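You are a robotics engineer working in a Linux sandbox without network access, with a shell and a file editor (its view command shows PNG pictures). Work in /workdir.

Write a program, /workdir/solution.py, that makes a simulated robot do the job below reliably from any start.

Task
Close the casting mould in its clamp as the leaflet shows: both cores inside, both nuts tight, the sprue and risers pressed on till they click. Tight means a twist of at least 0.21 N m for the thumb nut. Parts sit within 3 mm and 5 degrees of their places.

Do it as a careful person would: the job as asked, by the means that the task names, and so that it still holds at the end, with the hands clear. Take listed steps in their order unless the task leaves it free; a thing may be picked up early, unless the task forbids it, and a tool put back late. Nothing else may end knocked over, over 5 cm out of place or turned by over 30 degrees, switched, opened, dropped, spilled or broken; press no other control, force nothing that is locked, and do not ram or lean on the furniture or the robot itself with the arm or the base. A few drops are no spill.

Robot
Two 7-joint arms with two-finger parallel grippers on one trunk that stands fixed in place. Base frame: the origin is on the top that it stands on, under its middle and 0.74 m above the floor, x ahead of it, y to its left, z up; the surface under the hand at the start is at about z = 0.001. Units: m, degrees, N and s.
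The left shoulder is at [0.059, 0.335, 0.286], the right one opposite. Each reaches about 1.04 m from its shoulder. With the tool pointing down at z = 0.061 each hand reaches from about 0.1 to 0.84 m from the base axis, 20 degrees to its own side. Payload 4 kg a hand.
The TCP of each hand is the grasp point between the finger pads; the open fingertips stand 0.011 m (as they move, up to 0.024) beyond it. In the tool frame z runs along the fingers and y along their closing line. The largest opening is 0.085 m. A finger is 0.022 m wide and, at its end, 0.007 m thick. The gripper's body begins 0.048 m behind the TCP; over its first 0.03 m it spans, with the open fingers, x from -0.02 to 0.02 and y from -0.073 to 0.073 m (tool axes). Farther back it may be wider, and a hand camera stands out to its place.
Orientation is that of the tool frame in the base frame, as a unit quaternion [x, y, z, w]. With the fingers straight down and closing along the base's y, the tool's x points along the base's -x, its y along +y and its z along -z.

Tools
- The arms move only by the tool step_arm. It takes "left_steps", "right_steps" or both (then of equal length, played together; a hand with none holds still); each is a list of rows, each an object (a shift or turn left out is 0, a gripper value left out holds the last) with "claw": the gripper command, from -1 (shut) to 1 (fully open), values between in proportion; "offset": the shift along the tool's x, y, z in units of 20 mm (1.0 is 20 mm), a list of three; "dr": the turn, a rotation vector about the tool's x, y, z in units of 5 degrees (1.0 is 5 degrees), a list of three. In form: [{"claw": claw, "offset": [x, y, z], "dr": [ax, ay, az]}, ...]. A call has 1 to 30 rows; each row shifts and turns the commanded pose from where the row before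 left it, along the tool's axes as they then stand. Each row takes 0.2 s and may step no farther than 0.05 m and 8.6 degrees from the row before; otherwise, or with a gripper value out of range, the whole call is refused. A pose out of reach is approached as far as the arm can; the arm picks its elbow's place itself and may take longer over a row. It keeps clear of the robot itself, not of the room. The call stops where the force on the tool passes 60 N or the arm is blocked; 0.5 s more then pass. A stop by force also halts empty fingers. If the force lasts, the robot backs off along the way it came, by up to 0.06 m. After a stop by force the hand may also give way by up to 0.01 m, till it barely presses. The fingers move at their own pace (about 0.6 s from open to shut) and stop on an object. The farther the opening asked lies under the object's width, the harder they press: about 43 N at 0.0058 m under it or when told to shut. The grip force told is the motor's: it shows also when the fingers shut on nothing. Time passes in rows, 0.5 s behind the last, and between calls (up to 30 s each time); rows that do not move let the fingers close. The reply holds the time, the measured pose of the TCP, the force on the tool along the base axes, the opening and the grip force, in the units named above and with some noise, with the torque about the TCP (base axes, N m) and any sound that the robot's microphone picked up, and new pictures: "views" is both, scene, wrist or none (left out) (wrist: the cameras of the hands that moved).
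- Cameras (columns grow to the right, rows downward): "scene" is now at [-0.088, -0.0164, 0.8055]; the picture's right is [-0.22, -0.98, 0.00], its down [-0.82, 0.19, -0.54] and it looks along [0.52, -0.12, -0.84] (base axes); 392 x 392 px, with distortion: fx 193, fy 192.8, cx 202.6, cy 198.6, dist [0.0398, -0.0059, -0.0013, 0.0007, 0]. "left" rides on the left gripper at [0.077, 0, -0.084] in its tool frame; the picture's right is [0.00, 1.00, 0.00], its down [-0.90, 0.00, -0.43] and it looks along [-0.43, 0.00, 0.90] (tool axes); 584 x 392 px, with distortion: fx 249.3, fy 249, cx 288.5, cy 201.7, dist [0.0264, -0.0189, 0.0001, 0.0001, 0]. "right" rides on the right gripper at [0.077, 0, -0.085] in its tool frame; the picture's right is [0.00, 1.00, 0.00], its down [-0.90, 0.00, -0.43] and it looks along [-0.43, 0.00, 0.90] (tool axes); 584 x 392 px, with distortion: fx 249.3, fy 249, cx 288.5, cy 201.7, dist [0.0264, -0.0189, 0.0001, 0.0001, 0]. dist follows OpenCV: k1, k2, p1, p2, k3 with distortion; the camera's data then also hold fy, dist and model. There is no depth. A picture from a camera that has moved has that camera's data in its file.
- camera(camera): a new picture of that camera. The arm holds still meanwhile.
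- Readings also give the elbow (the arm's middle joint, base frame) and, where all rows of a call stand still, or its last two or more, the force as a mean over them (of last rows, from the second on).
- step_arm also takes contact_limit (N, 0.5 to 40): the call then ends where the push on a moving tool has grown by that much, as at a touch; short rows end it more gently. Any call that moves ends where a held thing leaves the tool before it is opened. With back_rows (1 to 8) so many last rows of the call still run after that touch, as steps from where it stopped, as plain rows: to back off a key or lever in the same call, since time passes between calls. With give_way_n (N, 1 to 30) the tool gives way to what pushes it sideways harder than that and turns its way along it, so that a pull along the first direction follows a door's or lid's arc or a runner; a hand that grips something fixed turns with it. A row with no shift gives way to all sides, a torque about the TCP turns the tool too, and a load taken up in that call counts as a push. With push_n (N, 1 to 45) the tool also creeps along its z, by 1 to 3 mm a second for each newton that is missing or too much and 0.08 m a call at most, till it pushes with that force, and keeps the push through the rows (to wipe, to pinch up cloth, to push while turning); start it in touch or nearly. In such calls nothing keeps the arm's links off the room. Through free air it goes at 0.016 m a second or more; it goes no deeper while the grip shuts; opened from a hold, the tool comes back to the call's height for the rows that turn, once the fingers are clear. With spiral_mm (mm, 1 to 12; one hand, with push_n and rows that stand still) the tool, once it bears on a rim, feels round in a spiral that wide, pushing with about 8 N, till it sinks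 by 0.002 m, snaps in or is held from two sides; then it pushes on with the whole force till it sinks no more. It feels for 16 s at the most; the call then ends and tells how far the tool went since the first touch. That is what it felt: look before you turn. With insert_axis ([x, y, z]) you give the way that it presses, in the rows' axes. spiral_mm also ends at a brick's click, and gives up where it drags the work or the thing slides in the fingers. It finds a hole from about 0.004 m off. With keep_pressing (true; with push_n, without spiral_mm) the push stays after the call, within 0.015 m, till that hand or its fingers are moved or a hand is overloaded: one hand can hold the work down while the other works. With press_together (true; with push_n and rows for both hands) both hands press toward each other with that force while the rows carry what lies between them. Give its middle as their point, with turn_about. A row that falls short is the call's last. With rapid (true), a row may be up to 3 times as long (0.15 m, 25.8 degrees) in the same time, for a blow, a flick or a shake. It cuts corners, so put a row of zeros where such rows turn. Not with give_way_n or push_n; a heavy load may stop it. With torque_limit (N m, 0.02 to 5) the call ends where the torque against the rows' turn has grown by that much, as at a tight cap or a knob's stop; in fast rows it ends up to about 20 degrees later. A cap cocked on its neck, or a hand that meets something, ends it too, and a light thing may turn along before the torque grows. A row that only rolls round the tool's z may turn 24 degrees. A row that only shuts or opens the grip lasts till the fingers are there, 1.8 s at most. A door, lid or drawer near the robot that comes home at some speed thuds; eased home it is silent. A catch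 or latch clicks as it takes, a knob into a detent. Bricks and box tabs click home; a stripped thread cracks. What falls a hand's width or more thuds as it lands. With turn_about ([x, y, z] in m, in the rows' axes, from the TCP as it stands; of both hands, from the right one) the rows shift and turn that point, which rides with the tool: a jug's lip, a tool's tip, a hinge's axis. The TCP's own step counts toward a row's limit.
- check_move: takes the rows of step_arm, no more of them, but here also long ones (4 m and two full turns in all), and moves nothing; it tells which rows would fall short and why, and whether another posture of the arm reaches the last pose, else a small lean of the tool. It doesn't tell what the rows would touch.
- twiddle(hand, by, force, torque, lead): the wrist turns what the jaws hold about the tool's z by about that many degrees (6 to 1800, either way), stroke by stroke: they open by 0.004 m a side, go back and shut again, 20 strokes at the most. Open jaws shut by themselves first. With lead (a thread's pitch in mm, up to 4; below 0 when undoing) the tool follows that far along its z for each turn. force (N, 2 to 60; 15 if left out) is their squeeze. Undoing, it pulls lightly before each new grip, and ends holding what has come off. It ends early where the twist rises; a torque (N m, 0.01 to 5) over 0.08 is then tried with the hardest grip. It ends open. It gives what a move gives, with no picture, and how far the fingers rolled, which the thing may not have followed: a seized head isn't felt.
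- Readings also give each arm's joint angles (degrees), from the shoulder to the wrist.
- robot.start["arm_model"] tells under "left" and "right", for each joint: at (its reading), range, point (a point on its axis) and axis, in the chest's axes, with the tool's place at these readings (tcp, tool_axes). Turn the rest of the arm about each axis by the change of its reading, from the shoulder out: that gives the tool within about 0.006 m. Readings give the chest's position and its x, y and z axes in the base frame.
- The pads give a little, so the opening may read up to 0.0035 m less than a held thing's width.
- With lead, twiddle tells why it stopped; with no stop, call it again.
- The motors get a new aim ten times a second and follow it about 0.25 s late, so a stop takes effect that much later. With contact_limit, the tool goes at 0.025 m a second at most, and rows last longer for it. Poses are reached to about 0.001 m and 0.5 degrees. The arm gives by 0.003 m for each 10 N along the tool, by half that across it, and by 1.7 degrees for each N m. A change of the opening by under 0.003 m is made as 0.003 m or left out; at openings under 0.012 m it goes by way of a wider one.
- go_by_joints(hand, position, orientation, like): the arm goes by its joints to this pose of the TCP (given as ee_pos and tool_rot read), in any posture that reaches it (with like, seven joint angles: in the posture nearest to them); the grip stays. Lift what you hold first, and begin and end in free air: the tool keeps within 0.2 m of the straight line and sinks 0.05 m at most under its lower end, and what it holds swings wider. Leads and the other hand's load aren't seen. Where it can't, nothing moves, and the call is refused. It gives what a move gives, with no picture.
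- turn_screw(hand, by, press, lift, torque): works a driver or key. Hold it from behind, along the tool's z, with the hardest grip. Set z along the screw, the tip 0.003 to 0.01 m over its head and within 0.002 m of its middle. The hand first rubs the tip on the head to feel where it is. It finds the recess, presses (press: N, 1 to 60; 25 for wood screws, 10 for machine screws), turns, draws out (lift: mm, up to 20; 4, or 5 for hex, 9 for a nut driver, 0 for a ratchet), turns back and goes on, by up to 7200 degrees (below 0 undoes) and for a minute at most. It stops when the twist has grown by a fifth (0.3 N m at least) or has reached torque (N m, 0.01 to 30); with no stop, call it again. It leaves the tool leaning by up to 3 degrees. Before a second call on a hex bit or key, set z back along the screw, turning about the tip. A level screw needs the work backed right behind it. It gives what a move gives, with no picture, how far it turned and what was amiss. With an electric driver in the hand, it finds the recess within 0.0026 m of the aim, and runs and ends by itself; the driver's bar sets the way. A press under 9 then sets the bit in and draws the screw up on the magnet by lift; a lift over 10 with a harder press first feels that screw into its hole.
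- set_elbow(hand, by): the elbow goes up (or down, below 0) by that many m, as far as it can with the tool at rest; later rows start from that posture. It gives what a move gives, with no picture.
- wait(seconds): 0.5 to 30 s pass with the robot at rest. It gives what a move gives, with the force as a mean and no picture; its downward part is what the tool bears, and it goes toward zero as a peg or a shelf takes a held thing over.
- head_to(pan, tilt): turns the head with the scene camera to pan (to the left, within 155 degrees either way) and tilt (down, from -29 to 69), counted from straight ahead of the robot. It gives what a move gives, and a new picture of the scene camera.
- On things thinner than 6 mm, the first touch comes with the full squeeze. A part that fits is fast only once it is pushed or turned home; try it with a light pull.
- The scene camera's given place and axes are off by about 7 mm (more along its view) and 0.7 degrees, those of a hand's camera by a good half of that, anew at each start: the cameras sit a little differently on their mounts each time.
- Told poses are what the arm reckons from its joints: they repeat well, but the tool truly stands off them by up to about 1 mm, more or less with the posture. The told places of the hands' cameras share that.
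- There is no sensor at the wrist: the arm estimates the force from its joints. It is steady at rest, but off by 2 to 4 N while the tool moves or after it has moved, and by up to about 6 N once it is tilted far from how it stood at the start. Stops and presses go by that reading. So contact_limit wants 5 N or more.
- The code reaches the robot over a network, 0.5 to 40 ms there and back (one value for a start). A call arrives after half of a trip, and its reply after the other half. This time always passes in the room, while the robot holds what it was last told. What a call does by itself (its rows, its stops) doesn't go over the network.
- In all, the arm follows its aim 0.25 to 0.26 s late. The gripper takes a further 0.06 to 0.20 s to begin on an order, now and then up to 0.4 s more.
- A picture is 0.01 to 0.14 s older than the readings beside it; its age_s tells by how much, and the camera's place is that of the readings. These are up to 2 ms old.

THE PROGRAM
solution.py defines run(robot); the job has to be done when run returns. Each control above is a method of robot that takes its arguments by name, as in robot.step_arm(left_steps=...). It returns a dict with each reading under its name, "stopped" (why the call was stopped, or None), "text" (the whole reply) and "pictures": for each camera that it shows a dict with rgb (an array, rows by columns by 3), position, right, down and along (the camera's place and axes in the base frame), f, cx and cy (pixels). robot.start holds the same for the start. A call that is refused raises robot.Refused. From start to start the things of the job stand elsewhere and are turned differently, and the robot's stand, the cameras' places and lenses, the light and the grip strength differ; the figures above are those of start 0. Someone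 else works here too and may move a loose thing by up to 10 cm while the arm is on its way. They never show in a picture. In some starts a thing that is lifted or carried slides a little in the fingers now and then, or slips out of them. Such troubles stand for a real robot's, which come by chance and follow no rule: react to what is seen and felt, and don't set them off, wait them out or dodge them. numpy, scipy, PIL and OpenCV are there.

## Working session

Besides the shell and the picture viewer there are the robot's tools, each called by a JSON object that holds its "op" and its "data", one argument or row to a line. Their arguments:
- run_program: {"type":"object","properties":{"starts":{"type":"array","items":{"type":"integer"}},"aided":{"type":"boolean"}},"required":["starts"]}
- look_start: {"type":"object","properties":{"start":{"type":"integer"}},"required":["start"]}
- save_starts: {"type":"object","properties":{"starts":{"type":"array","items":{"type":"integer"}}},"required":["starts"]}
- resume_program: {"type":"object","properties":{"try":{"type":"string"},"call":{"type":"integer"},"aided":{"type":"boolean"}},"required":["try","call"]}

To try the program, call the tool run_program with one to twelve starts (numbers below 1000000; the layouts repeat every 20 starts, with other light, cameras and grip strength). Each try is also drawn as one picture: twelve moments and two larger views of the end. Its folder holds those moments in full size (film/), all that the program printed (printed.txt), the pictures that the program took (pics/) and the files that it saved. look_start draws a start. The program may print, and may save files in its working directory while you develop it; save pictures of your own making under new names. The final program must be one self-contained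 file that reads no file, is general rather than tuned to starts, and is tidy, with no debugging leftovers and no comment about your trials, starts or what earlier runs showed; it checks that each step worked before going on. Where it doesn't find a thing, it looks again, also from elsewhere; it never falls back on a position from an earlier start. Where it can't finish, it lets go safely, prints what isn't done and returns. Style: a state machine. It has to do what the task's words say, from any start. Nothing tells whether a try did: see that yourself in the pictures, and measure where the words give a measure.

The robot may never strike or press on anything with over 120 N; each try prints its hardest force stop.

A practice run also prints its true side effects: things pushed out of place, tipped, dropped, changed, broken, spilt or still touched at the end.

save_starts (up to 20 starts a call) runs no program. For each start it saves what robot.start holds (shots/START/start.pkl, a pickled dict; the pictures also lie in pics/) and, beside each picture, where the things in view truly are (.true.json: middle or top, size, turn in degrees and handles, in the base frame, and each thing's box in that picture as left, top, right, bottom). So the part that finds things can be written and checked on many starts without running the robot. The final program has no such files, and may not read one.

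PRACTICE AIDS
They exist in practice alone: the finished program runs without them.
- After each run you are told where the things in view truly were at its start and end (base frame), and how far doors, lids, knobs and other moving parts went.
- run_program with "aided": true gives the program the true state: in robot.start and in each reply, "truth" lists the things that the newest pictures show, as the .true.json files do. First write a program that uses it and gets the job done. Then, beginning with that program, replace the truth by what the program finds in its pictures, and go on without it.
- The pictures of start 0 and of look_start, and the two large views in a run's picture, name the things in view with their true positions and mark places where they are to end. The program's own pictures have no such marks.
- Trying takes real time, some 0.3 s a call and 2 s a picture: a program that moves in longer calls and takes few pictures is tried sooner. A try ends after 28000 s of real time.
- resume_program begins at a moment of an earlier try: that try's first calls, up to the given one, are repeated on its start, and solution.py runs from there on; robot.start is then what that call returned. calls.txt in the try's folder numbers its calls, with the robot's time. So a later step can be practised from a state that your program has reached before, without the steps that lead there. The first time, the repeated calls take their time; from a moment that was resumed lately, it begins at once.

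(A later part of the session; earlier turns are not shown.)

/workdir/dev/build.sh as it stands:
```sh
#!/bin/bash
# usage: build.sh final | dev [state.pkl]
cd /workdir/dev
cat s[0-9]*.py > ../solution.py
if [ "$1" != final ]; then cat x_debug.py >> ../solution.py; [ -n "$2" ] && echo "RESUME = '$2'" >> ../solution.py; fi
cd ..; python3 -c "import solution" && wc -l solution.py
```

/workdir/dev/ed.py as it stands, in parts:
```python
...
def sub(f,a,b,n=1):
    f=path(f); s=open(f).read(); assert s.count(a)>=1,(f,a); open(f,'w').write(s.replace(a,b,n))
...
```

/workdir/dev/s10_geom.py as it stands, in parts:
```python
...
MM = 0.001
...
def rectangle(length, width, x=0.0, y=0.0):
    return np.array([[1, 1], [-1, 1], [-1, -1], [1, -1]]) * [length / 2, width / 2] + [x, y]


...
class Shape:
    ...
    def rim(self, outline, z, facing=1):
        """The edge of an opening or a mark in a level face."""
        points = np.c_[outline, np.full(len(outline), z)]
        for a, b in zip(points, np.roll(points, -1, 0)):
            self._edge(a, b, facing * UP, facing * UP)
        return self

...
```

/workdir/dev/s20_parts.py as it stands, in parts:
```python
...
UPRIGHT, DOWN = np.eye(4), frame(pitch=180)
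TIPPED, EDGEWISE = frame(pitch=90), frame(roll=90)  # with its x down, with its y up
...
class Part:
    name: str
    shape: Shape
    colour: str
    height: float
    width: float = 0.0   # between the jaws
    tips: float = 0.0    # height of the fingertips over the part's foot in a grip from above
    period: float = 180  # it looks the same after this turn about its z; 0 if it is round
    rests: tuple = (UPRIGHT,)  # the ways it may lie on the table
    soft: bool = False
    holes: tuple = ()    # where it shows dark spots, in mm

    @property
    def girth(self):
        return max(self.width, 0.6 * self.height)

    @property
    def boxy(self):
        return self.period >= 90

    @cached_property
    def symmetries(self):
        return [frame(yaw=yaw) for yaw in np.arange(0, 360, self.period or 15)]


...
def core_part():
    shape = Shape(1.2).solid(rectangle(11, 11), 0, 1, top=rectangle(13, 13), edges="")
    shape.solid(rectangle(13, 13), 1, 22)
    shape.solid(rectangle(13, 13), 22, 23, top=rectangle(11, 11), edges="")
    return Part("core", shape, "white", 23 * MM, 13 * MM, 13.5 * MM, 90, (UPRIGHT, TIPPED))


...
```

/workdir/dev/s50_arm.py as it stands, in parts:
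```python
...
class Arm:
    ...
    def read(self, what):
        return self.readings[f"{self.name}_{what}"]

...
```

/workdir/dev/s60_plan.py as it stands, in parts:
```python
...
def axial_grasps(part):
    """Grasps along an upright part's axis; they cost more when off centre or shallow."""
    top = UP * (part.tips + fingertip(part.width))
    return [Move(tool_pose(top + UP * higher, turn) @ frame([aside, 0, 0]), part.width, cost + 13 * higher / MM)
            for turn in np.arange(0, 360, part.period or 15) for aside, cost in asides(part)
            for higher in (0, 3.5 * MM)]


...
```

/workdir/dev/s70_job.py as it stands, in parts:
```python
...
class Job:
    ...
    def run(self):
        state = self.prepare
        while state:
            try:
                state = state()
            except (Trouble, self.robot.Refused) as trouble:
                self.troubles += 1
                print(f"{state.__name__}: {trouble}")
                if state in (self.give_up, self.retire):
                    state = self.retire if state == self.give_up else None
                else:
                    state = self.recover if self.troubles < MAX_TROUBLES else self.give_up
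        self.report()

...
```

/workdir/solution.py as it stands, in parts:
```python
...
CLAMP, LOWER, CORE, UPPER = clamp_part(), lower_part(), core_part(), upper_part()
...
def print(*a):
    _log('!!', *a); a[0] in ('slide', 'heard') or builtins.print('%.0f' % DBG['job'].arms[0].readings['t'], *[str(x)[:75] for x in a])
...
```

```bash
cd /workdir; mkdir -p bak/c8; cp dev/s*.py dev/x_debug.py bak/c8/; cat dev/ed.py; cat > /tmp/e1.py <<'E'
exec(open('/workdir/dev/ed.py').read())
sub('s20','''    holes: tuple = ()    # where it shows dark spots, in mm
''','''    holes: tuple = ()    # where it shows dark spots, in mm
    close_up: Shape = None  # its shape with the faint edges that show only between the fingers
''')
sub('s20','''    return Part("core", shape, "white", 23 * MM, 13 * MM, 13.5 * MM, 90, (UPRIGHT, TIPPED))
''','''    return Part("core", shape, "white", 23 * MM, 13 * MM, 13.5 * MM, 90, (UPRIGHT, TIPPED),
                close_up=copy(shape).rim(rectangle(11, 11), 23))
''')
sub('s70','''part.width))
        return part
''','''part.width))
        return replace(part, shape=part.close_up or part.shape)
''')
sub('s70','''            except (Trouble, self.robot.Refused) as trouble:
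''','''            except (Trouble, self.robot.Refused, ArithmeticError, LookupError, ValueError) as trouble:
''')
E
python3 /tmp/e1.py; cat dev/s50_arm.py; cat dev/s30_view.py
```

```text
import glob,os
def path(f): return f if os.path.exists(f) else glob.glob('/workdir/dev/%s*.py'%f)[0]
def sub(f,a,b,n=1):
    f=path(f); s=open(f).read(); assert s.count(a)>=1,(f,a); open(f,'w').write(s.replace(a,b,n))
def between(f,a,b,new):
    f=path(f); s=open(f).read(); i=s.index(a); j=s.index(b,i) if b else len(s); open(f,'w').write(s[:i]+new+s[j:])


# ---------------------------------------------------------------- arms

class Trouble(Exception):
    """A step did not go as planned."""


def tool_pose(position, yaw, tilt=0.0):
    """The tool pointing down, its camera toward the robot at yaw 0; tilt raises the camera's side."""
    return frame(position, yaw, tilt) @ DOWN


def tool_yaw(pose):
    return heading(pose, 1) - 90


def slant(tool):
    """How far the tool is from pointing straight down."""
    return 180 - lean(tool)


class Arm:
    """One arm with its gripper and camera."""

    WRIST = np.array([0, 0, -0.31])

    def __init__(self, robot, readings, name):
        self.robot, self.readings, self.name = robot, readings, name
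        self.side = 1 if name == "left" else -1
        self.shoulder = np.array(readings["chest position"]) + readings["arm_model"][name]["point"][1]
        self.rest = self.above(self.shoulder + [0.25, 0.22 * self.side, 0.08])
        self.mount = None          # the camera's pose in the tool frame
        self.gains = np.ones(3)    # its white balance
        self.offset = np.zeros(3)  # makes this arm's readings agree with the other's
        self.clicked = False       # whether a click was heard since this was last cleared

    def read(self, what):
        return self.readings[f"{self.name}_{what}"]

    @property
    def pose(self):
        out = np.eye(4)
        out[:3, :3] = Rotation.from_quat(self.read("tool_rot")).as_matrix()
        out[:3, 3] = self.read("ee_pos") + self.offset
        return out

    def call(self, method, **arguments):
        reply = getattr(self.robot, method)(**arguments)
        self.readings.update(reply)
        self.clicked |= any(sound in str(reply.get("heard")) for sound in ("snap", "click"))
        return reply

    def look(self, mat=None):
        """Take a picture; given a place on the mat, set the white balance by it."""
        shot = self.call("camera", camera=self.name)["pictures"][self.name], self.pose, self.read("opening")
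        if mat is not None:
            self.gains = white_balance(View(*shot, self.mount), mat)
        view = View(*shot, self.mount, self.gains)
        self.mount = view.mount
        return view

    def polar(self, pose):
        """The wrist's level distance and bearing from the shoulder, and the twist.

        The twist is the tool's yaw counted from where its camera faces the shoulder,
        which the last joint cannot pass.
        """
        x, y, _ = apply(pose, self.WRIST) - self.shoulder
        bearing = np.degrees(np.arctan2(y, x))
        return np.array([np.hypot(x, y), bearing, (tool_yaw(pose) - bearing) % 360])

    def above(self, position, twist=180):
        """The tool pointing down at a position with the given twist."""
        return tool_pose(position, self.polar(tool_pose(position, 0))[1] + twist)

    def strain(self, pose):
        """How awkward a pose is for this arm; infinite if it is not to be tried."""
        radius, bearing, twist = self.polar(pose)
        span = np.linalg.norm(apply(pose, self.WRIST) - self.shoulder)
        freedom = 150 - 2 * slant(pose)
        if radius < 0.26 or span > 0.71 or abs(twist - 180) > freedom or abs(bearing) > 90:
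            return np.inf
        crossing = max(0, -self.side * bearing - 55)
        return 20 * ((twist - 180) / freedom) ** 2 + 30 * ((radius - 0.46) / 0.22) ** 4 + 1.5 * crossing

    def detour(self, start, goal):
        """A cost for how far the wrist has to turn."""
        return abs(self.polar(goal)[2] - self.polar(start)[2]) / 12

    def line(self, start, goal, step=0.035):
        """Poses from start to goal: the wrist swings round the shoulder and turns the way it can."""
        first, last = self.polar(start), self.polar(goal)
        a, b = frame(yaw=-first[1:].sum()) @ start, frame(yaw=-last[1:].sum()) @ goal
        tilt, change = turn_between(a, b), last - first
        length = np.linalg.norm(goal[:3, 3] - start[:3, 3]) * 1.15
        count = int(max(length / step, (abs(change[1:].sum()) + np.linalg.norm(tilt)) / 8, abs(change[1]) / 4)) + 1
        poses = []
        for share in np.arange(1, count + 1) / count:
            radius, bearing, twist = first + share * change
            pose = frame(yaw=bearing + twist) @ a @ nudge(np.r_[0, 0, 0, tilt * share])
            pose[:3, 3] = self.shoulder + apply(frame(yaw=bearing), [radius, 0, 0]) - pose[:3, :3] @ self.WRIST
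            pose[2, 3] = start[2, 3] + share * (goal[2, 3] - start[2, 3])
            poses.append(pose)
        return poses

    def rows(self, poses):
        """The rows that lead from the first pose through the others."""
        return [{"offset": (apply(inv(a), b[:3, 3]) / 0.02).tolist(), "dr": (turn_between(a, b) / 5).tolist()}
                for a, b in zip(poses, poses[1:])]

    def path(self, goals):
        """Poses from the present one through the goals, pausing at each so that no corner is cut."""
        poses = [self.pose]
        for goal in goals:
            if np.abs(goal - poses[-1]).max() > 1e-4:
                poses += self.line(poses[-1], goal) + [goal]
        return poses

    def can_move(self, goals):
        poses = self.path(goals)
        coarse = poses[:-1:max(3, len(poses) // 28 + 1)] + poses[-1:]
        reply = self.robot.check_move(**{f"{self.name}_steps": self.rows(coarse)})
        return "fall short" not in reply["text"]

    def play(self, rows, **options):
        for first in range(0, len(rows), 30):
            reply = self.call("step_arm", **{f"{self.name}_steps": rows[first:first + 30]}, **options)
            if reply["stopped"]:
                break
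        return reply

    def move(self, goals, tolerance=0.006):
        reply = self.play(self.rows(self.path(goals)) or [{}])
        points = [[0, 0, 0], [0.1, 0, -0.06]]
        short = np.linalg.norm(apply(self.pose, points) - apply(goals[-1], points), axis=1).max()
        if reply["stopped"] or short > tolerance:
            raise Trouble(f"the {self.name} arm fell short of its goal ({reply['stopped']})")

    def lift(self, height, step=0.015, **options):
        """Go straight up, or down if the height is below zero."""
        count = int(abs(height) / step) + 1
        row = {"offset": (self.pose[2, :3] * height / count / 0.02).tolist()}
        return self.play([row] * count + [{}], **options)

    def settle(self, goal, point=(0, 0, 0), tolerance=0.25 * MM, tries=4):
        """Bring a point of the tool to its goal; tiny steps only take effect as part of a hop."""
        for _ in range(tries):
            pose = self.pose
            error, turn = apply(goal, point) - apply(pose, point), turn_between(pose, goal)
            if np.linalg.norm(error[:2]) < tolerance and abs(error[2]) < 0.8 * MM and np.linalg.norm(turn) < 0.45:
                return
            aim = goal
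            if np.linalg.norm(error) < 1.2 * MM and np.linalg.norm(turn) < 0.7:
                aim = pose @ nudge(0.7 * np.r_[apply(inv(pose), goal[:3, 3]), turn])
            hop = UP * 3 * MM
            poses = [pose, shifted(pose, hop), *self.line(shifted(pose, hop), shifted(aim, hop), 0.01)]
            self.play(self.rows(poses + [shifted(aim, hop / 2), aim]))

    def grip(self, opening):
        """Drive the jaws to an opening; 0 shuts them with the full squeeze."""
        self.play([{"claw": float(np.clip(opening / 0.0425 - 1, -1, 1))}])

    def go_home(self):
        """Go to the resting place in the posture that all other moves begin from."""
        if self.pose[2, 3] < self.rest[2, 3] - 0.02:
            self.lift(self.rest[2, 3] - self.pose[2, 3], 0.035)
        self.call("go_by_joints", hand=self.name, position=self.rest[:3, 3].tolist(),
                  orientation=Rotation.from_matrix(self.rest[:3, :3]).as_quat().tolist(),
                  like=[41, 5, 0, 100, 0, 75, 0])


# ---------------------------------------------------------------- pictures and edge fitting

class View:
    """A picture from a hand's camera, which rides on the tool at the mount, or else where it is told to."""

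    def __init__(self, picture, tool, opening, mount=None, gains=(1, 1, 1)):
        self.rgb = np.asarray(picture["rgb"])
        balanced = np.minimum(self.rgb * np.array(gains), 255 * min(gains))
        self.smooth = cv2.GaussianBlur(balanced.astype(np.float32), (0, 0), 0.7)
        self.focal = np.array([picture["f"], picture.get("fy", picture["f"])])
        self.centre = np.array([picture["cx"], picture["cy"]])
        self.dist = np.array(picture.get("dist", np.zeros(5)), float)
        if mount is None:
            u, _, v = np.linalg.svd(np.c_[picture["right"], picture["down"], picture["along"]])
            told = frame(picture["position"])
            told[:3, :3] = u @ v
            mount = inv(tool) @ told
        self.tool, self.mount, self.camera = tool, mount, tool @ mount
        self.covers = [(fingers(opening), tool)]

    @property
    def eye(self):
        return self.camera[:3, 3]

    def pixels(self, local):
        """Pixels of points given in the camera's frame."""
        depth = np.maximum(local[..., 2], 1e-3)
        x, y = (local[..., 0] / depth).clip(-2, 2), (local[..., 1] / depth).clip(-2, 2)
        k1, k2, p1, p2, k3 = self.dist
        r2 = x * x + y * y
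        radial = 1 + r2 * (k1 + r2 * (k2 + r2 * k3))
        bent = np.stack([x * radial + 2 * p1 * x * y + p2 * (r2 + 2 * x * x),
                         y * radial + p1 * (r2 + 2 * y * y) + 2 * p2 * x * y], -1)
        return bent * self.focal + self.centre

    def project(self, points):
        return self.pixels(apply(inv(self.camera), points))

    def inside(self, pixels, border=6):
        size = np.array(self.rgb.shape[1::-1])
        return ((pixels >= border) & (pixels <= size - 1 - border)).all(-1)

    def shows(self, points, covers=()):
        """Which points lie in the picture and behind neither the fingers nor the covers."""
        local = apply(inv(self.camera), points)
        shown = self.inside(self.pixels(local)) & (local[:, 2] > 0.02)
        for shape, pose in [*self.covers, *covers]:
            back = inv(pose)
            shown &= ~shape.hides(apply(back, points), apply(back, self.eye), 0.8 * MM)
        return shown

    def colours(self, pixels):
        """The picture sampled at an array of pixels; black outside it."""
        flat = np.resize(pixels.astype(np.float32), (pixels.size // 2000 + 1, 1000, 2))
        found = cv2.remap(self.smooth, flat, None, cv2.INTER_LINEAR).reshape(-1, 3)
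        return found[:pixels.size // 2].reshape(*pixels.shape[:-1], 3)

    def edges_near(self, pixels, normals, reach):
        """For each pixel, the offset along its normal of the likeliest edge, and its strength."""
        offsets = np.arange(-reach - 1.5, reach + 1.6, 0.5)
        lines = pixels[:, None] + offsets[:, None] * normals[:, None]
        sideways = (normals[:, ::-1] * [1, -1])[:, None]
        profile = sum(self.colours(lines + k * sideways) for k in (-1, 0, 1)) / 3
        slope = np.linalg.norm(profile[:, 2:] - profile[:, :-2], axis=2)
        before, here, after = slope[:, :-2], slope[:, 1:-1], slope[:, 2:]
        peaks = np.where((here >= before) & (here > after), here, 0)
        best = np.argmax(np.sqrt(peaks) * np.exp(-0.5 * (offsets[2:-2] / reach) ** 2), axis=1)
        a, b, c = (part[np.arange(len(best)), best] for part in (before, here, after))
        fine = 0.25 * (a - c) / np.minimum(a - 2 * b + c, -1e-6)
        return offsets[2:-2][best] + fine.clip(-0.25, 0.25), peaks[np.arange(len(best)), best]


class Sighting:
    """The edges that one view shows of one shape near an assumed pose."""

    def __init__(self, view, shape, pose, camera, covers, reach):
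        local = inv(camera) @ pose
        index = shape.seen_from(inv(local)[:3, 3])
        index = index[view.shows(apply(view.camera @ local, shape.samples[index, :3]), covers)]
        points, tangents = shape.samples[index, :3], shape.samples[index, 3:6]
        pixels = view.pixels(apply(local, points))
        along = view.pixels(apply(local, points + tangents * MM)) - pixels
        self.view, self.index = view, index
        self.normals = unit(along[:, ::-1] * [1, -1])
        self.found, self.weights = pixels, np.zeros(len(index))
        if len(index):
            offsets, strength = view.edges_near(pixels, self.normals, reach)
            self.found = pixels + offsets[:, None] * self.normals
            self.weights = np.clip((strength - 2) / 10, 0, 1)

    def misses(self, shape, pose, camera):
        pixels = self.view.pixels(apply(inv(camera) @ pose, shape.samples[self.index, :3]))
        return ((pixels - self.found) * self.normals).sum(1)


def fit(model, spread, reaches=(5, 3, 2, 1.5), covers=()):
    """Adjust parameters, from zero, until the model's edges lie on the pictured ones.

    model(x) lists (view, shape, pose, camera); spread is how far each parameter may be off.
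    Returns the parameters and the share of the expected edges that were met.
    """
    spread = np.array(spread, float)
    x, support = np.zeros(len(spread)), 0.0
    for reach in reaches:
        sightings = [Sighting(*item, covers, reach) for item in model(x * spread)]
        weights = np.concatenate([s.weights for s in sightings])
        if len(weights) < 8:
            return x * spread, 0.0

        def misses(at):
            return np.concatenate([s.misses(*item[1:]) for s, item in zip(sightings, model(at * spread))])

        miss = misses(x)
        slopes = np.array([(misses(x + step) - miss) / 1e-3 for step in np.eye(len(x)) * 1e-3]).T
        for scale in np.array([0.8, 0.5, 0.3, 0.3]) * reach:
            trust = weights / (1 + (miss / scale) ** 2) ** 2
            step = -np.linalg.solve(slopes.T * trust @ slopes + np.eye(len(x)), slopes.T @ (trust * miss) + x)
            x, miss = x + step, miss + slopes @ step
        support = float(np.mean(np.minimum(2 * weights, 1) * (np.abs(miss) < 1)))
    return x * spread, support
```

```bash
cd /workdir; cat dev/s40_terrain.py dev/s60_plan.py; ls dev/s0* 2>/dev/null; head -c 1500 solution.py
```

```text
# ---------------------------------------------------------------- room to move

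class Terrain:
    """How high things stand on the table, in cells of a millimetre."""

    ORIGIN, SIZE = np.array([-0.1, -0.7]), np.array([850, 1400])

    def __init__(self, shapes):
        self.maps = {0: np.full(self.SIZE, TABLE, np.float32)}
        hulls = [apply(pose, hull) for shape, pose in shapes for hull in shape.hulls]
        for hull in sorted(hulls, key=lambda points: points[:, 2].max()):
            corners = np.round((hull[:, :2] - self.ORIGIN) / MM)[:, ::-1].astype(np.int32)
            cv2.fillConvexPoly(self.maps[0], cv2.convexHull(corners), float(hull[:, 2].max()))

    def cells(self, points):
        return tuple(np.round((points[:, :2] - self.ORIGIN) / MM).astype(int).clip(0, self.SIZE - 1).T)

    def heights(self, points, margin=0):
        """The height of all that lies within margin mm beside each point."""
        if margin not in self.maps:
            disc = cv2.getStructuringElement(cv2.MORPH_ELLIPSE, (2 * margin + 1,) * 2)
            self.maps[margin] = cv2.dilate(self.maps[0], disc)
        return self.maps[margin][self.cells(points)]

    def headroom(self, points, margin):
        return float((points[:, 2] - self.heights(points, margin)).min())

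    def space(self, points):
        """How far each point is from anything that stands on the table."""
        bare = (self.maps[0] < TABLE + MM).astype(np.uint8)
        return cv2.distanceTransform(bare, cv2.DIST_L2, 5)[self.cells(points)] * MM

    def tightness(self, tool, opening):
        """A cost for the lack of room round the hand; infinite if it would touch."""
        hand, points = apply(tool, HAND.skin), apply(tool, fingers(opening).skin)
        if self.headroom(hand, 4) < 4 * MM or self.headroom(points, 1) < 0.4 * MM:
            return np.inf
        return 60 * (self.headroom(hand, 8) < 8 * MM) + next(
            cost for margin, cost in ((8, 0), (4, 15), (2, 50), (1, 150)) if self.headroom(points, margin) >= 0.4 * MM)


def block(x0, x1, y0, y1, height):
    """A box on the table, in m."""
    outline = rectangle(x1 - x0, y1 - y0, (x0 + x1) / 2, (y0 + y1) / 2) / MM
    return Shape(1000).solid(outline, 0, height / MM, edges="")


# ---------------------------------------------------------------- planning

@dataclass
class Move:
    """One way to take a thing and put it somewhere."""
    grasp: np.ndarray       # the tool in the part's frame
    width: float            # of the part between the jaws
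    cost: float = 0
    opening: float = 0      # of the jaws before they close
    arm: Arm = None
    goal: np.ndarray = None
    into_seat: bool = False


def asides(part):
    """How far a grasp may lie off the part's middle, each with its cost."""
    near, far = (16 * MM, 28 * MM) if part.period == 180 else (3 * MM, 6 * MM)
    return [(0, 0), (near, 20), (-near, 20), (far, 50), (-far, 50)]


def axial_grasps(part):
    """Grasps along an upright part's axis; they cost more when off centre or shallow."""
    top = UP * (part.tips + fingertip(part.width))
    return [Move(tool_pose(top + UP * higher, turn) @ frame([aside, 0, 0]), part.width, cost + 13 * higher / MM)
            for turn in np.arange(0, 360, part.period or 15) for aside, cost in asides(part)
            for higher in (0, 3.5 * MM)]


def awkward(tool):
    """A cost for how far the tool leans."""
    return slant(tool) / 2 + slant(tool) ** 2 / 40


def opposed(x, y):
    """Whether the outermost of these points along the closing line face each other between the pads."""
    first, last = (x[(out > out.max() - 0.3 * MM) & (np.abs(x) < 9 * MM)] for out in (y, -y))
    return (np.abs(first[:, None] - last) < 0.27 * np.ptp(y)).any()


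def pinch(thing, tips, cost):
    """The grasp with the fingertips at that pose, but centred across the thing; None if it would not hold."""
    part, held = thing.part, inv(tips) @ thing.pose
    x, y, z = apply(held, part.shape.skin).T
    within = (np.abs(x) < 11 * MM) & (z < 2 * MM)
    deep = within & (z < -4 * MM)
    if not deep.any() or np.ptp(y[deep]) < 0.8 * min(part.width, np.ptp(y)) or np.ptp(y[within]) > 0.081:
        return None
    width, line = np.ptp(y[within]), np.abs(held[1, :3])
    across = line[:2].max() if part.boxy else np.hypot(*line[:2])
    skew = np.degrees(np.arccos(min(1, max(across, line[2]))))
    if skew > 10 and not opposed(x, y):
        return None
    tool = tips @ frame([0, y[within].min() + width / 2, -fingertip(width)])
    return Move(inv(thing.pose) @ tool, width, cost + min(5 * skew, 50) + 25 * (abs(width - part.width) > 2 * MM))


def closing_lines(thing):
    """The yaws and rolls of the lines along which the jaws may close on the thing."""
    yaw = heading(thing.pose, 2) if thing.lying else tool_yaw(thing.pose)
    lines = [(yaw + turn, 0) for turn in range(0, 360, 15 if thing.lying else 90 if thing.part.boxy else 30)]
    if thing.part.boxy:
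        axes = np.vstack([thing.pose[:3, :3].T, -thing.pose[:3, :3].T])
        lines += [np.degrees([np.arctan2(-x, y), np.arcsin(z)]) for x, y, z in axes if 0.03 < abs(z) < 0.65]
    elif thing.lying:
        lines += [(yaw + turn, roll) for turn in (0, 180) for roll in (15, -15)]
    return lines


def any_grasps(thing):
    """Grasps from above or aslant, across the thing, end to end or corner to corner, however it rests."""
    part, skin, grasps = thing.part, apply(thing.pose, thing.part.shape.skin), []
    waist, low, high = apply(thing.pose, UP * 0.63 * part.height), skin[:, 2].min(), skin[:, 2].max()
    for (yaw, roll), tilt in product(closing_lines(thing), (0, 20, -20, 35, -35)):
        turn = frame(yaw=yaw, roll=roll) @ frame(pitch=tilt) @ DOWN
        sunk = np.abs(turn[2, :2]) @ [11 * MM, min(part.width, np.ptp(skin @ turn[:3, 1])) / 2 + 8 * MM]
        middle = shifted(turn, [*waist[:2], max(low + 1.8 * MM + sunk, high - 20 * MM)])
        ends = [(10 * MM, 80), (-10 * MM, 80)] if thing.lying and abs(turn[:3, 1] @ thing.pose[:3, 2]) < 0.1 else []
        for higher, (aside, cost) in product((0, 5, 10), asides(part) + ends):
            tips = shifted(middle, UP * higher * MM) @ frame([aside, 0, 0])
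            grasps.append(pinch(thing, tips, cost + 4 * higher + awkward(tips) + 2 * abs(roll) * (not part.boxy)))
    return [grasp for grasp in grasps if grasp]


def spigot_grasps(thing):
    """Grasps of the bar by its middle spigot, for when there is no room beside it."""
    if thing.part is not BAR or not thing.upright:
        return []
    top = UP * (BAR.height + 1.5 * MM + fingertip(SPIGOT))
    return [Move(tool_pose(top, turn), SPIGOT, 150) for turn in range(0, 360, 90)]


def turning_grasps(thing, yaw):
    """Grasps that lean toward the yaw, for bringing that end of the thing up by a right angle."""
    level, grasps = frame([*thing.middle[:2], 0], yaw), []
    points = apply(inv(level), thing.corners)
    low, size = points.min(0), np.ptp(points, axis=0)
    along = 0.55 * size[0] if thing.lying or thing.part.boxy else 0  # the pads have to reach past a round side
    for tilt in (45, 50, 40, 55, 35):
        before, after = 2.2 * MM + 11 * MM * np.sin(np.radians([tilt, 90 - tilt]))
        tips = low + [max(along, after + MM), size[1] / 2, max(size[2] / 2 - 5 * MM, before)]
        grasps.append(pinch(thing, level @ tool_pose(tips, 0, tilt), 2 * abs(tilt - 45)))
    return [grasp for grasp in grasps if grasp]


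def quarter_turns(thing):
    """The ways to turn a thing a right angle nearer to upright: each as its grasps and how it then rests."""
    yaws = heading(thing.pose) + np.arange(0, 360, 90 if thing.part.boxy else 30)
    for yaw in [heading(thing.pose, 2)] if thing.lying else yaws:
        rest, off = Thing(thing.part, frame(pitch=-90) @ frame(yaw=-yaw) @ thing.pose).rests[0]
        grasps = turning_grasps(thing, yaw) if off < 20 else []
        if grasps:
            yield grasps, rest


def cheapest(moves, surcharge, count):
    """So many of the moves, once a surcharge that is slow to work out has been added to their costs."""
    kept = []
    for move in sorted(moves, key=lambda move: move.cost):
        if move.cost == np.inf or len(kept) == count and move.cost > kept[-1].cost:
            break
        move.cost += surcharge(move)
        if move.cost < np.inf:
            kept = sorted(kept + [move], key=lambda move: move.cost)[:count]
    return kept


class Bench:
    """What is known of the table: the mat, the parts that are built up and the loose ones."""

    def __init__(self, arms, clamp, edges):
        self.arms = arms
        self.centre = Bench.square(clamp)
        self.near, self.far, self.right, self.left = self.edges = edges
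        self.built = [Thing(CLAMP, clamp)]
        self.loose = []
        self.update()

    @staticmethod
    def square(clamp):
        """A frame at the clamp whose x points away from the robot."""
        return frame(clamp[:3, 3], wrap(heading(clamp), 90))

    def update(self, but=None):
        """Map the room that the hands have, leaving out the thing that is to be taken."""
        leaflet = [block(self.far + 0.005 * k, self.far + 0.2, -1, 1, 0.01 * (k + 1)) for k in range(27)]
        other_kits = [block(self.near, self.far, self.left + GAP, 1, 0.08),
                      block(self.near, self.far, -1, self.right - GAP, 0.08)]
        column = Shape(1000).solid(circle(110), 0, 300, edges="")
        here = bodies(self.built + self.loose, but) + [(shape, self.centre) for shape in leaflet]
        beside = [(shape, self.centre) for shape in other_kits]
        robot = [(column, frame(foot * [1, 1, 0])) for foot in (0 * UP, *(arm.shoulder for arm in self.arms))]
        self.known = Terrain(here + robot)          # for a hand that comes straight down
        self.wary = Terrain(here + beside + robot)  # for one that leans
        self.passed_over = Terrain(here + beside)   # for one on its way

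    def beyond_mat(self, points):
        """How far the points go over the mat's sides, toward the other kits."""
        y = apply(inv(self.centre), points)[..., 1]
        return np.maximum(y - self.left, self.right - y).clip(0)

    def places(self, points):
        """The points raised onto the flat parts that are built up there."""
        flat = Shape()
        flat.hulls = [apply(thing.pose, hull) for thing in self.built for hull in thing.part.shape.hulls
                      if np.ptp(hull[:, 0]) > 0.05]
        return np.c_[points[:, :2], Terrain([(flat, np.eye(4))]).heights(points)]

    def zones(self, margin):
        """Places on the table, on the mould and among the other kits, to be searched apart."""
        places = self.places(self.area(margin, CELL))
        zone = (places[:, 2] > TABLE + MM) + 2 * (self.beyond_mat(places) > GAP)
        return [places[zone == each] for each in np.unique(zone)]

    def unlikely(self, thing):
        """How much less a sighting counts for lying off the mat, on the mould or within it."""
        return 4 * self.beyond_mat(thing.middle) + 0.25 * thing.aloft + 2 * thing.share_within(self.built)

    def confirm(self, view, seen):
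        """Sightings of the part that was seen there which one close view leaves in no doubt."""
        places, covers = self.places(grid(-0.03, 0.03, -0.03, 0.03, 2 * MM) + seen.middle), bodies(self.built)
        found = [thing for part in ((NUT, SPRUE) if seen.part in (NUT, SPRUE) else (seen.part,))
                 for thing in search([view], part, places, covers)]
        same = refine([view], seen, (3, 0.7, 0.3, 8), covers, (8, 4, 2, 1.5))
        trust = max(1.1 * same.score, 0.9 * same.support * seen.placed)
        found = distinct(found + [replace(same, score=trust, placed=seen.placed)])
        return [thing for thing in found if thing.part is seen.part and thing.score - self.unlikely(thing) > 0.5
                and self.beyond_mat(thing.middle) < GAP]

    def locate(self, views, part, place):
        """All sightings, in several views, of a stray part near the place; a tilted one counts for less."""
        covers = bodies(self.built + self.loose)
        found = search(views, part, self.places(grid(-REACH, REACH, -REACH, REACH, CELL) + [*place[:2], 0]), covers)
        found += [replace(thing, score=thing.score - 0.08) for thing in search_anyhow(views, part, place, covers)]
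        return [replace(thing, score=thing.score - min(8 * self.beyond_mat(thing.middle), 0.3)) for thing in found]

    def area(self, margin, step):
        """Points on the mat and so far round it, but not on the leaflet."""
        points = grid(self.near - margin, self.far + min(margin, 0), self.right - margin, self.left + margin, step)
        return apply(self.centre, points * [1, 1, 0])

    def raised(self, pose, opening, load=None):
        """The pose, lifted as far as it takes to keep the hand and its load well clear."""
        points = np.vstack([fingers(opening).skin, HAND.skin] + ([] if load is None else [load]))
        return shifted(pose, UP * max(0, 0.012 - self.passed_over.headroom(apply(pose, points), 10)))

    def route(self, arm, start, goal, opening, load=None):
        """The lowest clear way from start to goal: up, across and down."""
        level = 0.0
        for pose in [start, *arm.line(start, goal, 0.012)]:
            height = self.raised(pose, opening, load)[2, 3]
            level = max(level, height if height > pose[2, 3] else 0)
        return [shifted(pose, UP * max(0, level - pose[2, 3])) for pose in (start, goal)] + [goal]

    def vantages(self, arm, thing, twist):
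        """Poses for a close look at the thing: best where nothing hides it and near the twist."""
        def cost(pose):
            eye = (pose @ arm.mount)[:3, 3]
            hidden = [shape.hides(apply(inv(at), thing.corners), apply(inv(at), eye))
                      for shape, at in bodies(self.built + self.loose, thing)]
            return (arm.strain(pose) + abs(wrap(arm.polar(pose)[2] - twist)) / 3
                    + 200 * np.any(hidden, axis=0).mean() + 500 * pose[2, 3])

        poses = [arm.above(thing.middle + UP * 0.07, each) @ frame([-0.045, 0, 0]) for each in range(45, 316, 30)]
        return sorted((self.raised(pose, WIDE) for pose in poses), key=cost)

    def tightness(self, tool, opening):
        if slant(tool) > 20:
            return self.wary.tightness(tool, opening)
        tips = apply(tool, np.vstack(fingers(opening).hulls[::2]))
        return self.known.tightness(tool, opening) + self.beyond_mat(tips).max() / MM

    def free_poses(self, thing, rest):
        """The thing resting that way on bare spots of the mat; those that are far or cramped cost more."""
        spots, skin, poses = self.area(-0.03, 0.025), thing.part.shape.skin, []
        room = self.known.space(spots)
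        lack = (min(0.03 + np.ptp(skin, axis=0).max() / 2, room.max() - 5 * MM) - room).clip(0) / MM
        costs = 100 * np.linalg.norm(spots - thing.middle, axis=1) + 20 * (lack > 0) + 3 * lack
        for yaw in range(0, 360, 30):
            turn = frame(yaw=yaw) @ resting(thing.part, rest)
            poses += [(shifted(turn, spot), cost) for spot, cost in zip(spots[lack < 25], costs[lack < 25])
                      if self.wary.heights(apply(turn, skin) + spot, 8).max() < TABLE + MM]
        return poses

    def handy_poses(self, thing, rest, active):
        """The best free poses for taking the thing up again, resting that way, for its next move."""
        def effort(tool):
            return min(3 * arm.strain(tool) + 30 * (arm is not active) for arm in self.arms)

        poses = self.free_poses(thing, rest)
        if poses and not Thing(thing.part, rest).upright:
            move = min((grasps[0] for grasps, _ in quarter_turns(Thing(thing.part, poses[0][0]))),
                       key=lambda move: move.cost)
            poses = [(pose, cost + effort(pose @ move.grasp)) for pose, cost in poses]
            poses = [(pose, cost + self.wary.tightness(pose @ move.grasp, min(move.width + 24 * MM, WIDE)))
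                     for pose, cost in poses if cost < np.inf]
        return sorted((pair for pair in poses if pair[1] < np.inf), key=lambda pair: pair[1])[:360]

    def best_moves(self, arm, thing, grasps, goals):
        """The few cheapest moves with room for the hand among the grasps and goals."""
        def at_thing(move):
            tight, move.opening = min((self.tightness(thing.pose @ move.grasp, opening) + extra, opening)
                                      for opening, extra in ((min(move.width + 14 * MM, WIDE), 0),
                                                             (min(move.width + 7 * MM, WIDE), 30)))
            return tight

        def at_goal(move):
            return self.tightness(move.goal @ move.grasp, min(move.width + 9 * MM, WIDE))

        def effort(start, goal):
            return arm.strain(goal) + arm.detour(start, goal)

        picks = [replace(pick, arm=arm, cost=pick.cost + effort(arm.pose, thing.pose @ pick.grasp)) for pick in grasps]
        picks = cheapest(picks, at_thing, 6000 // max(len(goals), 1) + 1)
        moves = [replace(pick, goal=goal, cost=pick.cost + cost + effort(thing.pose @ pick.grasp, goal @ pick.grasp))
                 for pick in picks for goal, cost in goals]
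        return cheapest(moves, at_goal, 5)

    def direct_moves(self, arm, thing, seat):
        """Moves that bring an upright thing into its seat, or turn another one by a right angle."""
        part = thing.part
        if thing.askew:
            return []
        if thing.upright:
            if thing.aloft:
                return []
            moves = self.best_moves(arm, thing, axial_grasps(part), [(seat @ turn, 0) for turn in part.symmetries])
            return [replace(move, into_seat=True) for move in moves]
        return [move for grasps, rest in quarter_turns(thing)
                for move in self.best_moves(arm, thing, grasps, self.free_poses(thing, rest))]

    def handier_moves(self, arm, thing, grasps):
        """Moves that lay the thing down elsewhere, resting in a way that is near to how it lies."""
        moves = []
        for rest in [rest for number, (rest, off) in enumerate(thing.rests) if off < 65 or number == 0]:
            costed = [replace(pick, cost=pick.cost + 100 + awkward(rest @ pick.grasp)) for pick in grasps]
            moves += self.best_moves(arm, thing, costed, self.handy_poses(thing, rest, arm))
        return moves

    def plan(self, thing, seat, active):
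        """Yield moves for the thing, best first; after the easy direct ones, also moves to a handier place."""
        def ranked(moves):
            return sorted(moves, key=lambda move: move.cost + 30 * (move.arm is not active)
                          + thing.askew * lean(move.goal))

        self.update(but=thing)
        moves = [] if seat is None else [move for arm in self.arms for move in self.direct_moves(arm, thing, seat)]
        easy = 220 if thing.placed else 100
        yield from ranked(move for move in moves if move.cost <= easy)
        grasps = any_grasps(thing) + spigot_grasps(thing)
        yield from ranked([move for move in moves if move.cost > easy]
                          + [move for arm in self.arms for move in self.handier_moves(arm, thing, grasps)])

    def feasible(self, thing, move):
        """Whether the arm can go through the whole move from where it is."""
        arm, pick, load = move.arm, thing.pose @ move.grasp, apply(inv(move.grasp), thing.part.shape.skin)
        return arm.can_move(self.route(arm, arm.pose, pick, move.opening)
                            + self.route(arm, pick, move.goal @ move.grasp, move.width, load))
from copy import copy
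from dataclasses import dataclass, replace
from functools import cached_property, lru_cache
from itertools import product

import cv2
import numpy as np
from scipy.spatial.transform import Rotation

MM = 0.001
UP = np.array([0.0, 0.0, 1.0])


# ---------------------------------------------------------------- geometry

def frame(position=(0, 0, 0), yaw=0.0, pitch=0.0, roll=0.0):
    """A rigid transform: a shift, then turns in degrees about z, y and x."""
    out = np.eye(4)
    out[:3, :3] = Rotation.from_euler("ZYX", [yaw, pitch, roll], degrees=True).as_matrix()
    out[:3, 3] = position
    return out


def nudge(x):
    """The transform for a shift (m) and a rotation vector (degrees)."""
    out = np.eye(4)
    out[:3, :3] = cv2.Rodrigues(np.radians(np.asarray(x[3:6], float)))[0]
    out[:3, 3] = x[:3]
    return out


def inv(pose):
    out = np.eye(4)
    out[:3, :3] = pose[:3, :3].T
    out[:3, 3] = -pose[:3, :3].T @ pose[:3, 3]
    return out


def apply(pose, points):
    return np.asarray(points, float) @ pose[:3, :3].T + pose[:3, 3]


def shifted(pose, shift):
    """The pose moved along the base axes."""
    out = pose.copy()
    out[:3, 3] += shift
    return out


def unit(v):
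    return v / np.maximum(np.linalg.norm(v, axis=-1, keepdims=True), 1e-12)


def turn_between(a, b):
    """Rotation vector in degrees, in a's axes, that turns pose a into pose b."""
    return Rotation.from_matrix(a[:3, :3].T @ b[:3, :3]).as_rotvec(degrees=True)


de
```

```bash
cd /workdir; cat > /tmp/e2.py <<'E'
exec(open('/workdir/dev/ed.py').read())
sub('s10','''from copy import copy
''','''"""Closes a casting mould in its clamp.

The parts are found by fitting models of their edges to the pictures of the hand cameras. A state
machine (Job, at the end) fits them in the leaflet's order and checks each step by sight, feel or sound.
"""
from copy import copy
''')
E
python3 /tmp/e2.py; dev/build.sh final; awk 'length>120' solution.py | wc -l; python3 -m pyflakes solution.py 2>/dev/null; python3 - <<'E'
import solution as s
print(len(s.CORE.shape.samples), len(s.CORE.close_up.samples), bool(s.CORE.close_up))
E
cp solution.py bak/solution_045.py
```

```text
1964 solution.py
0
156 192 True
```

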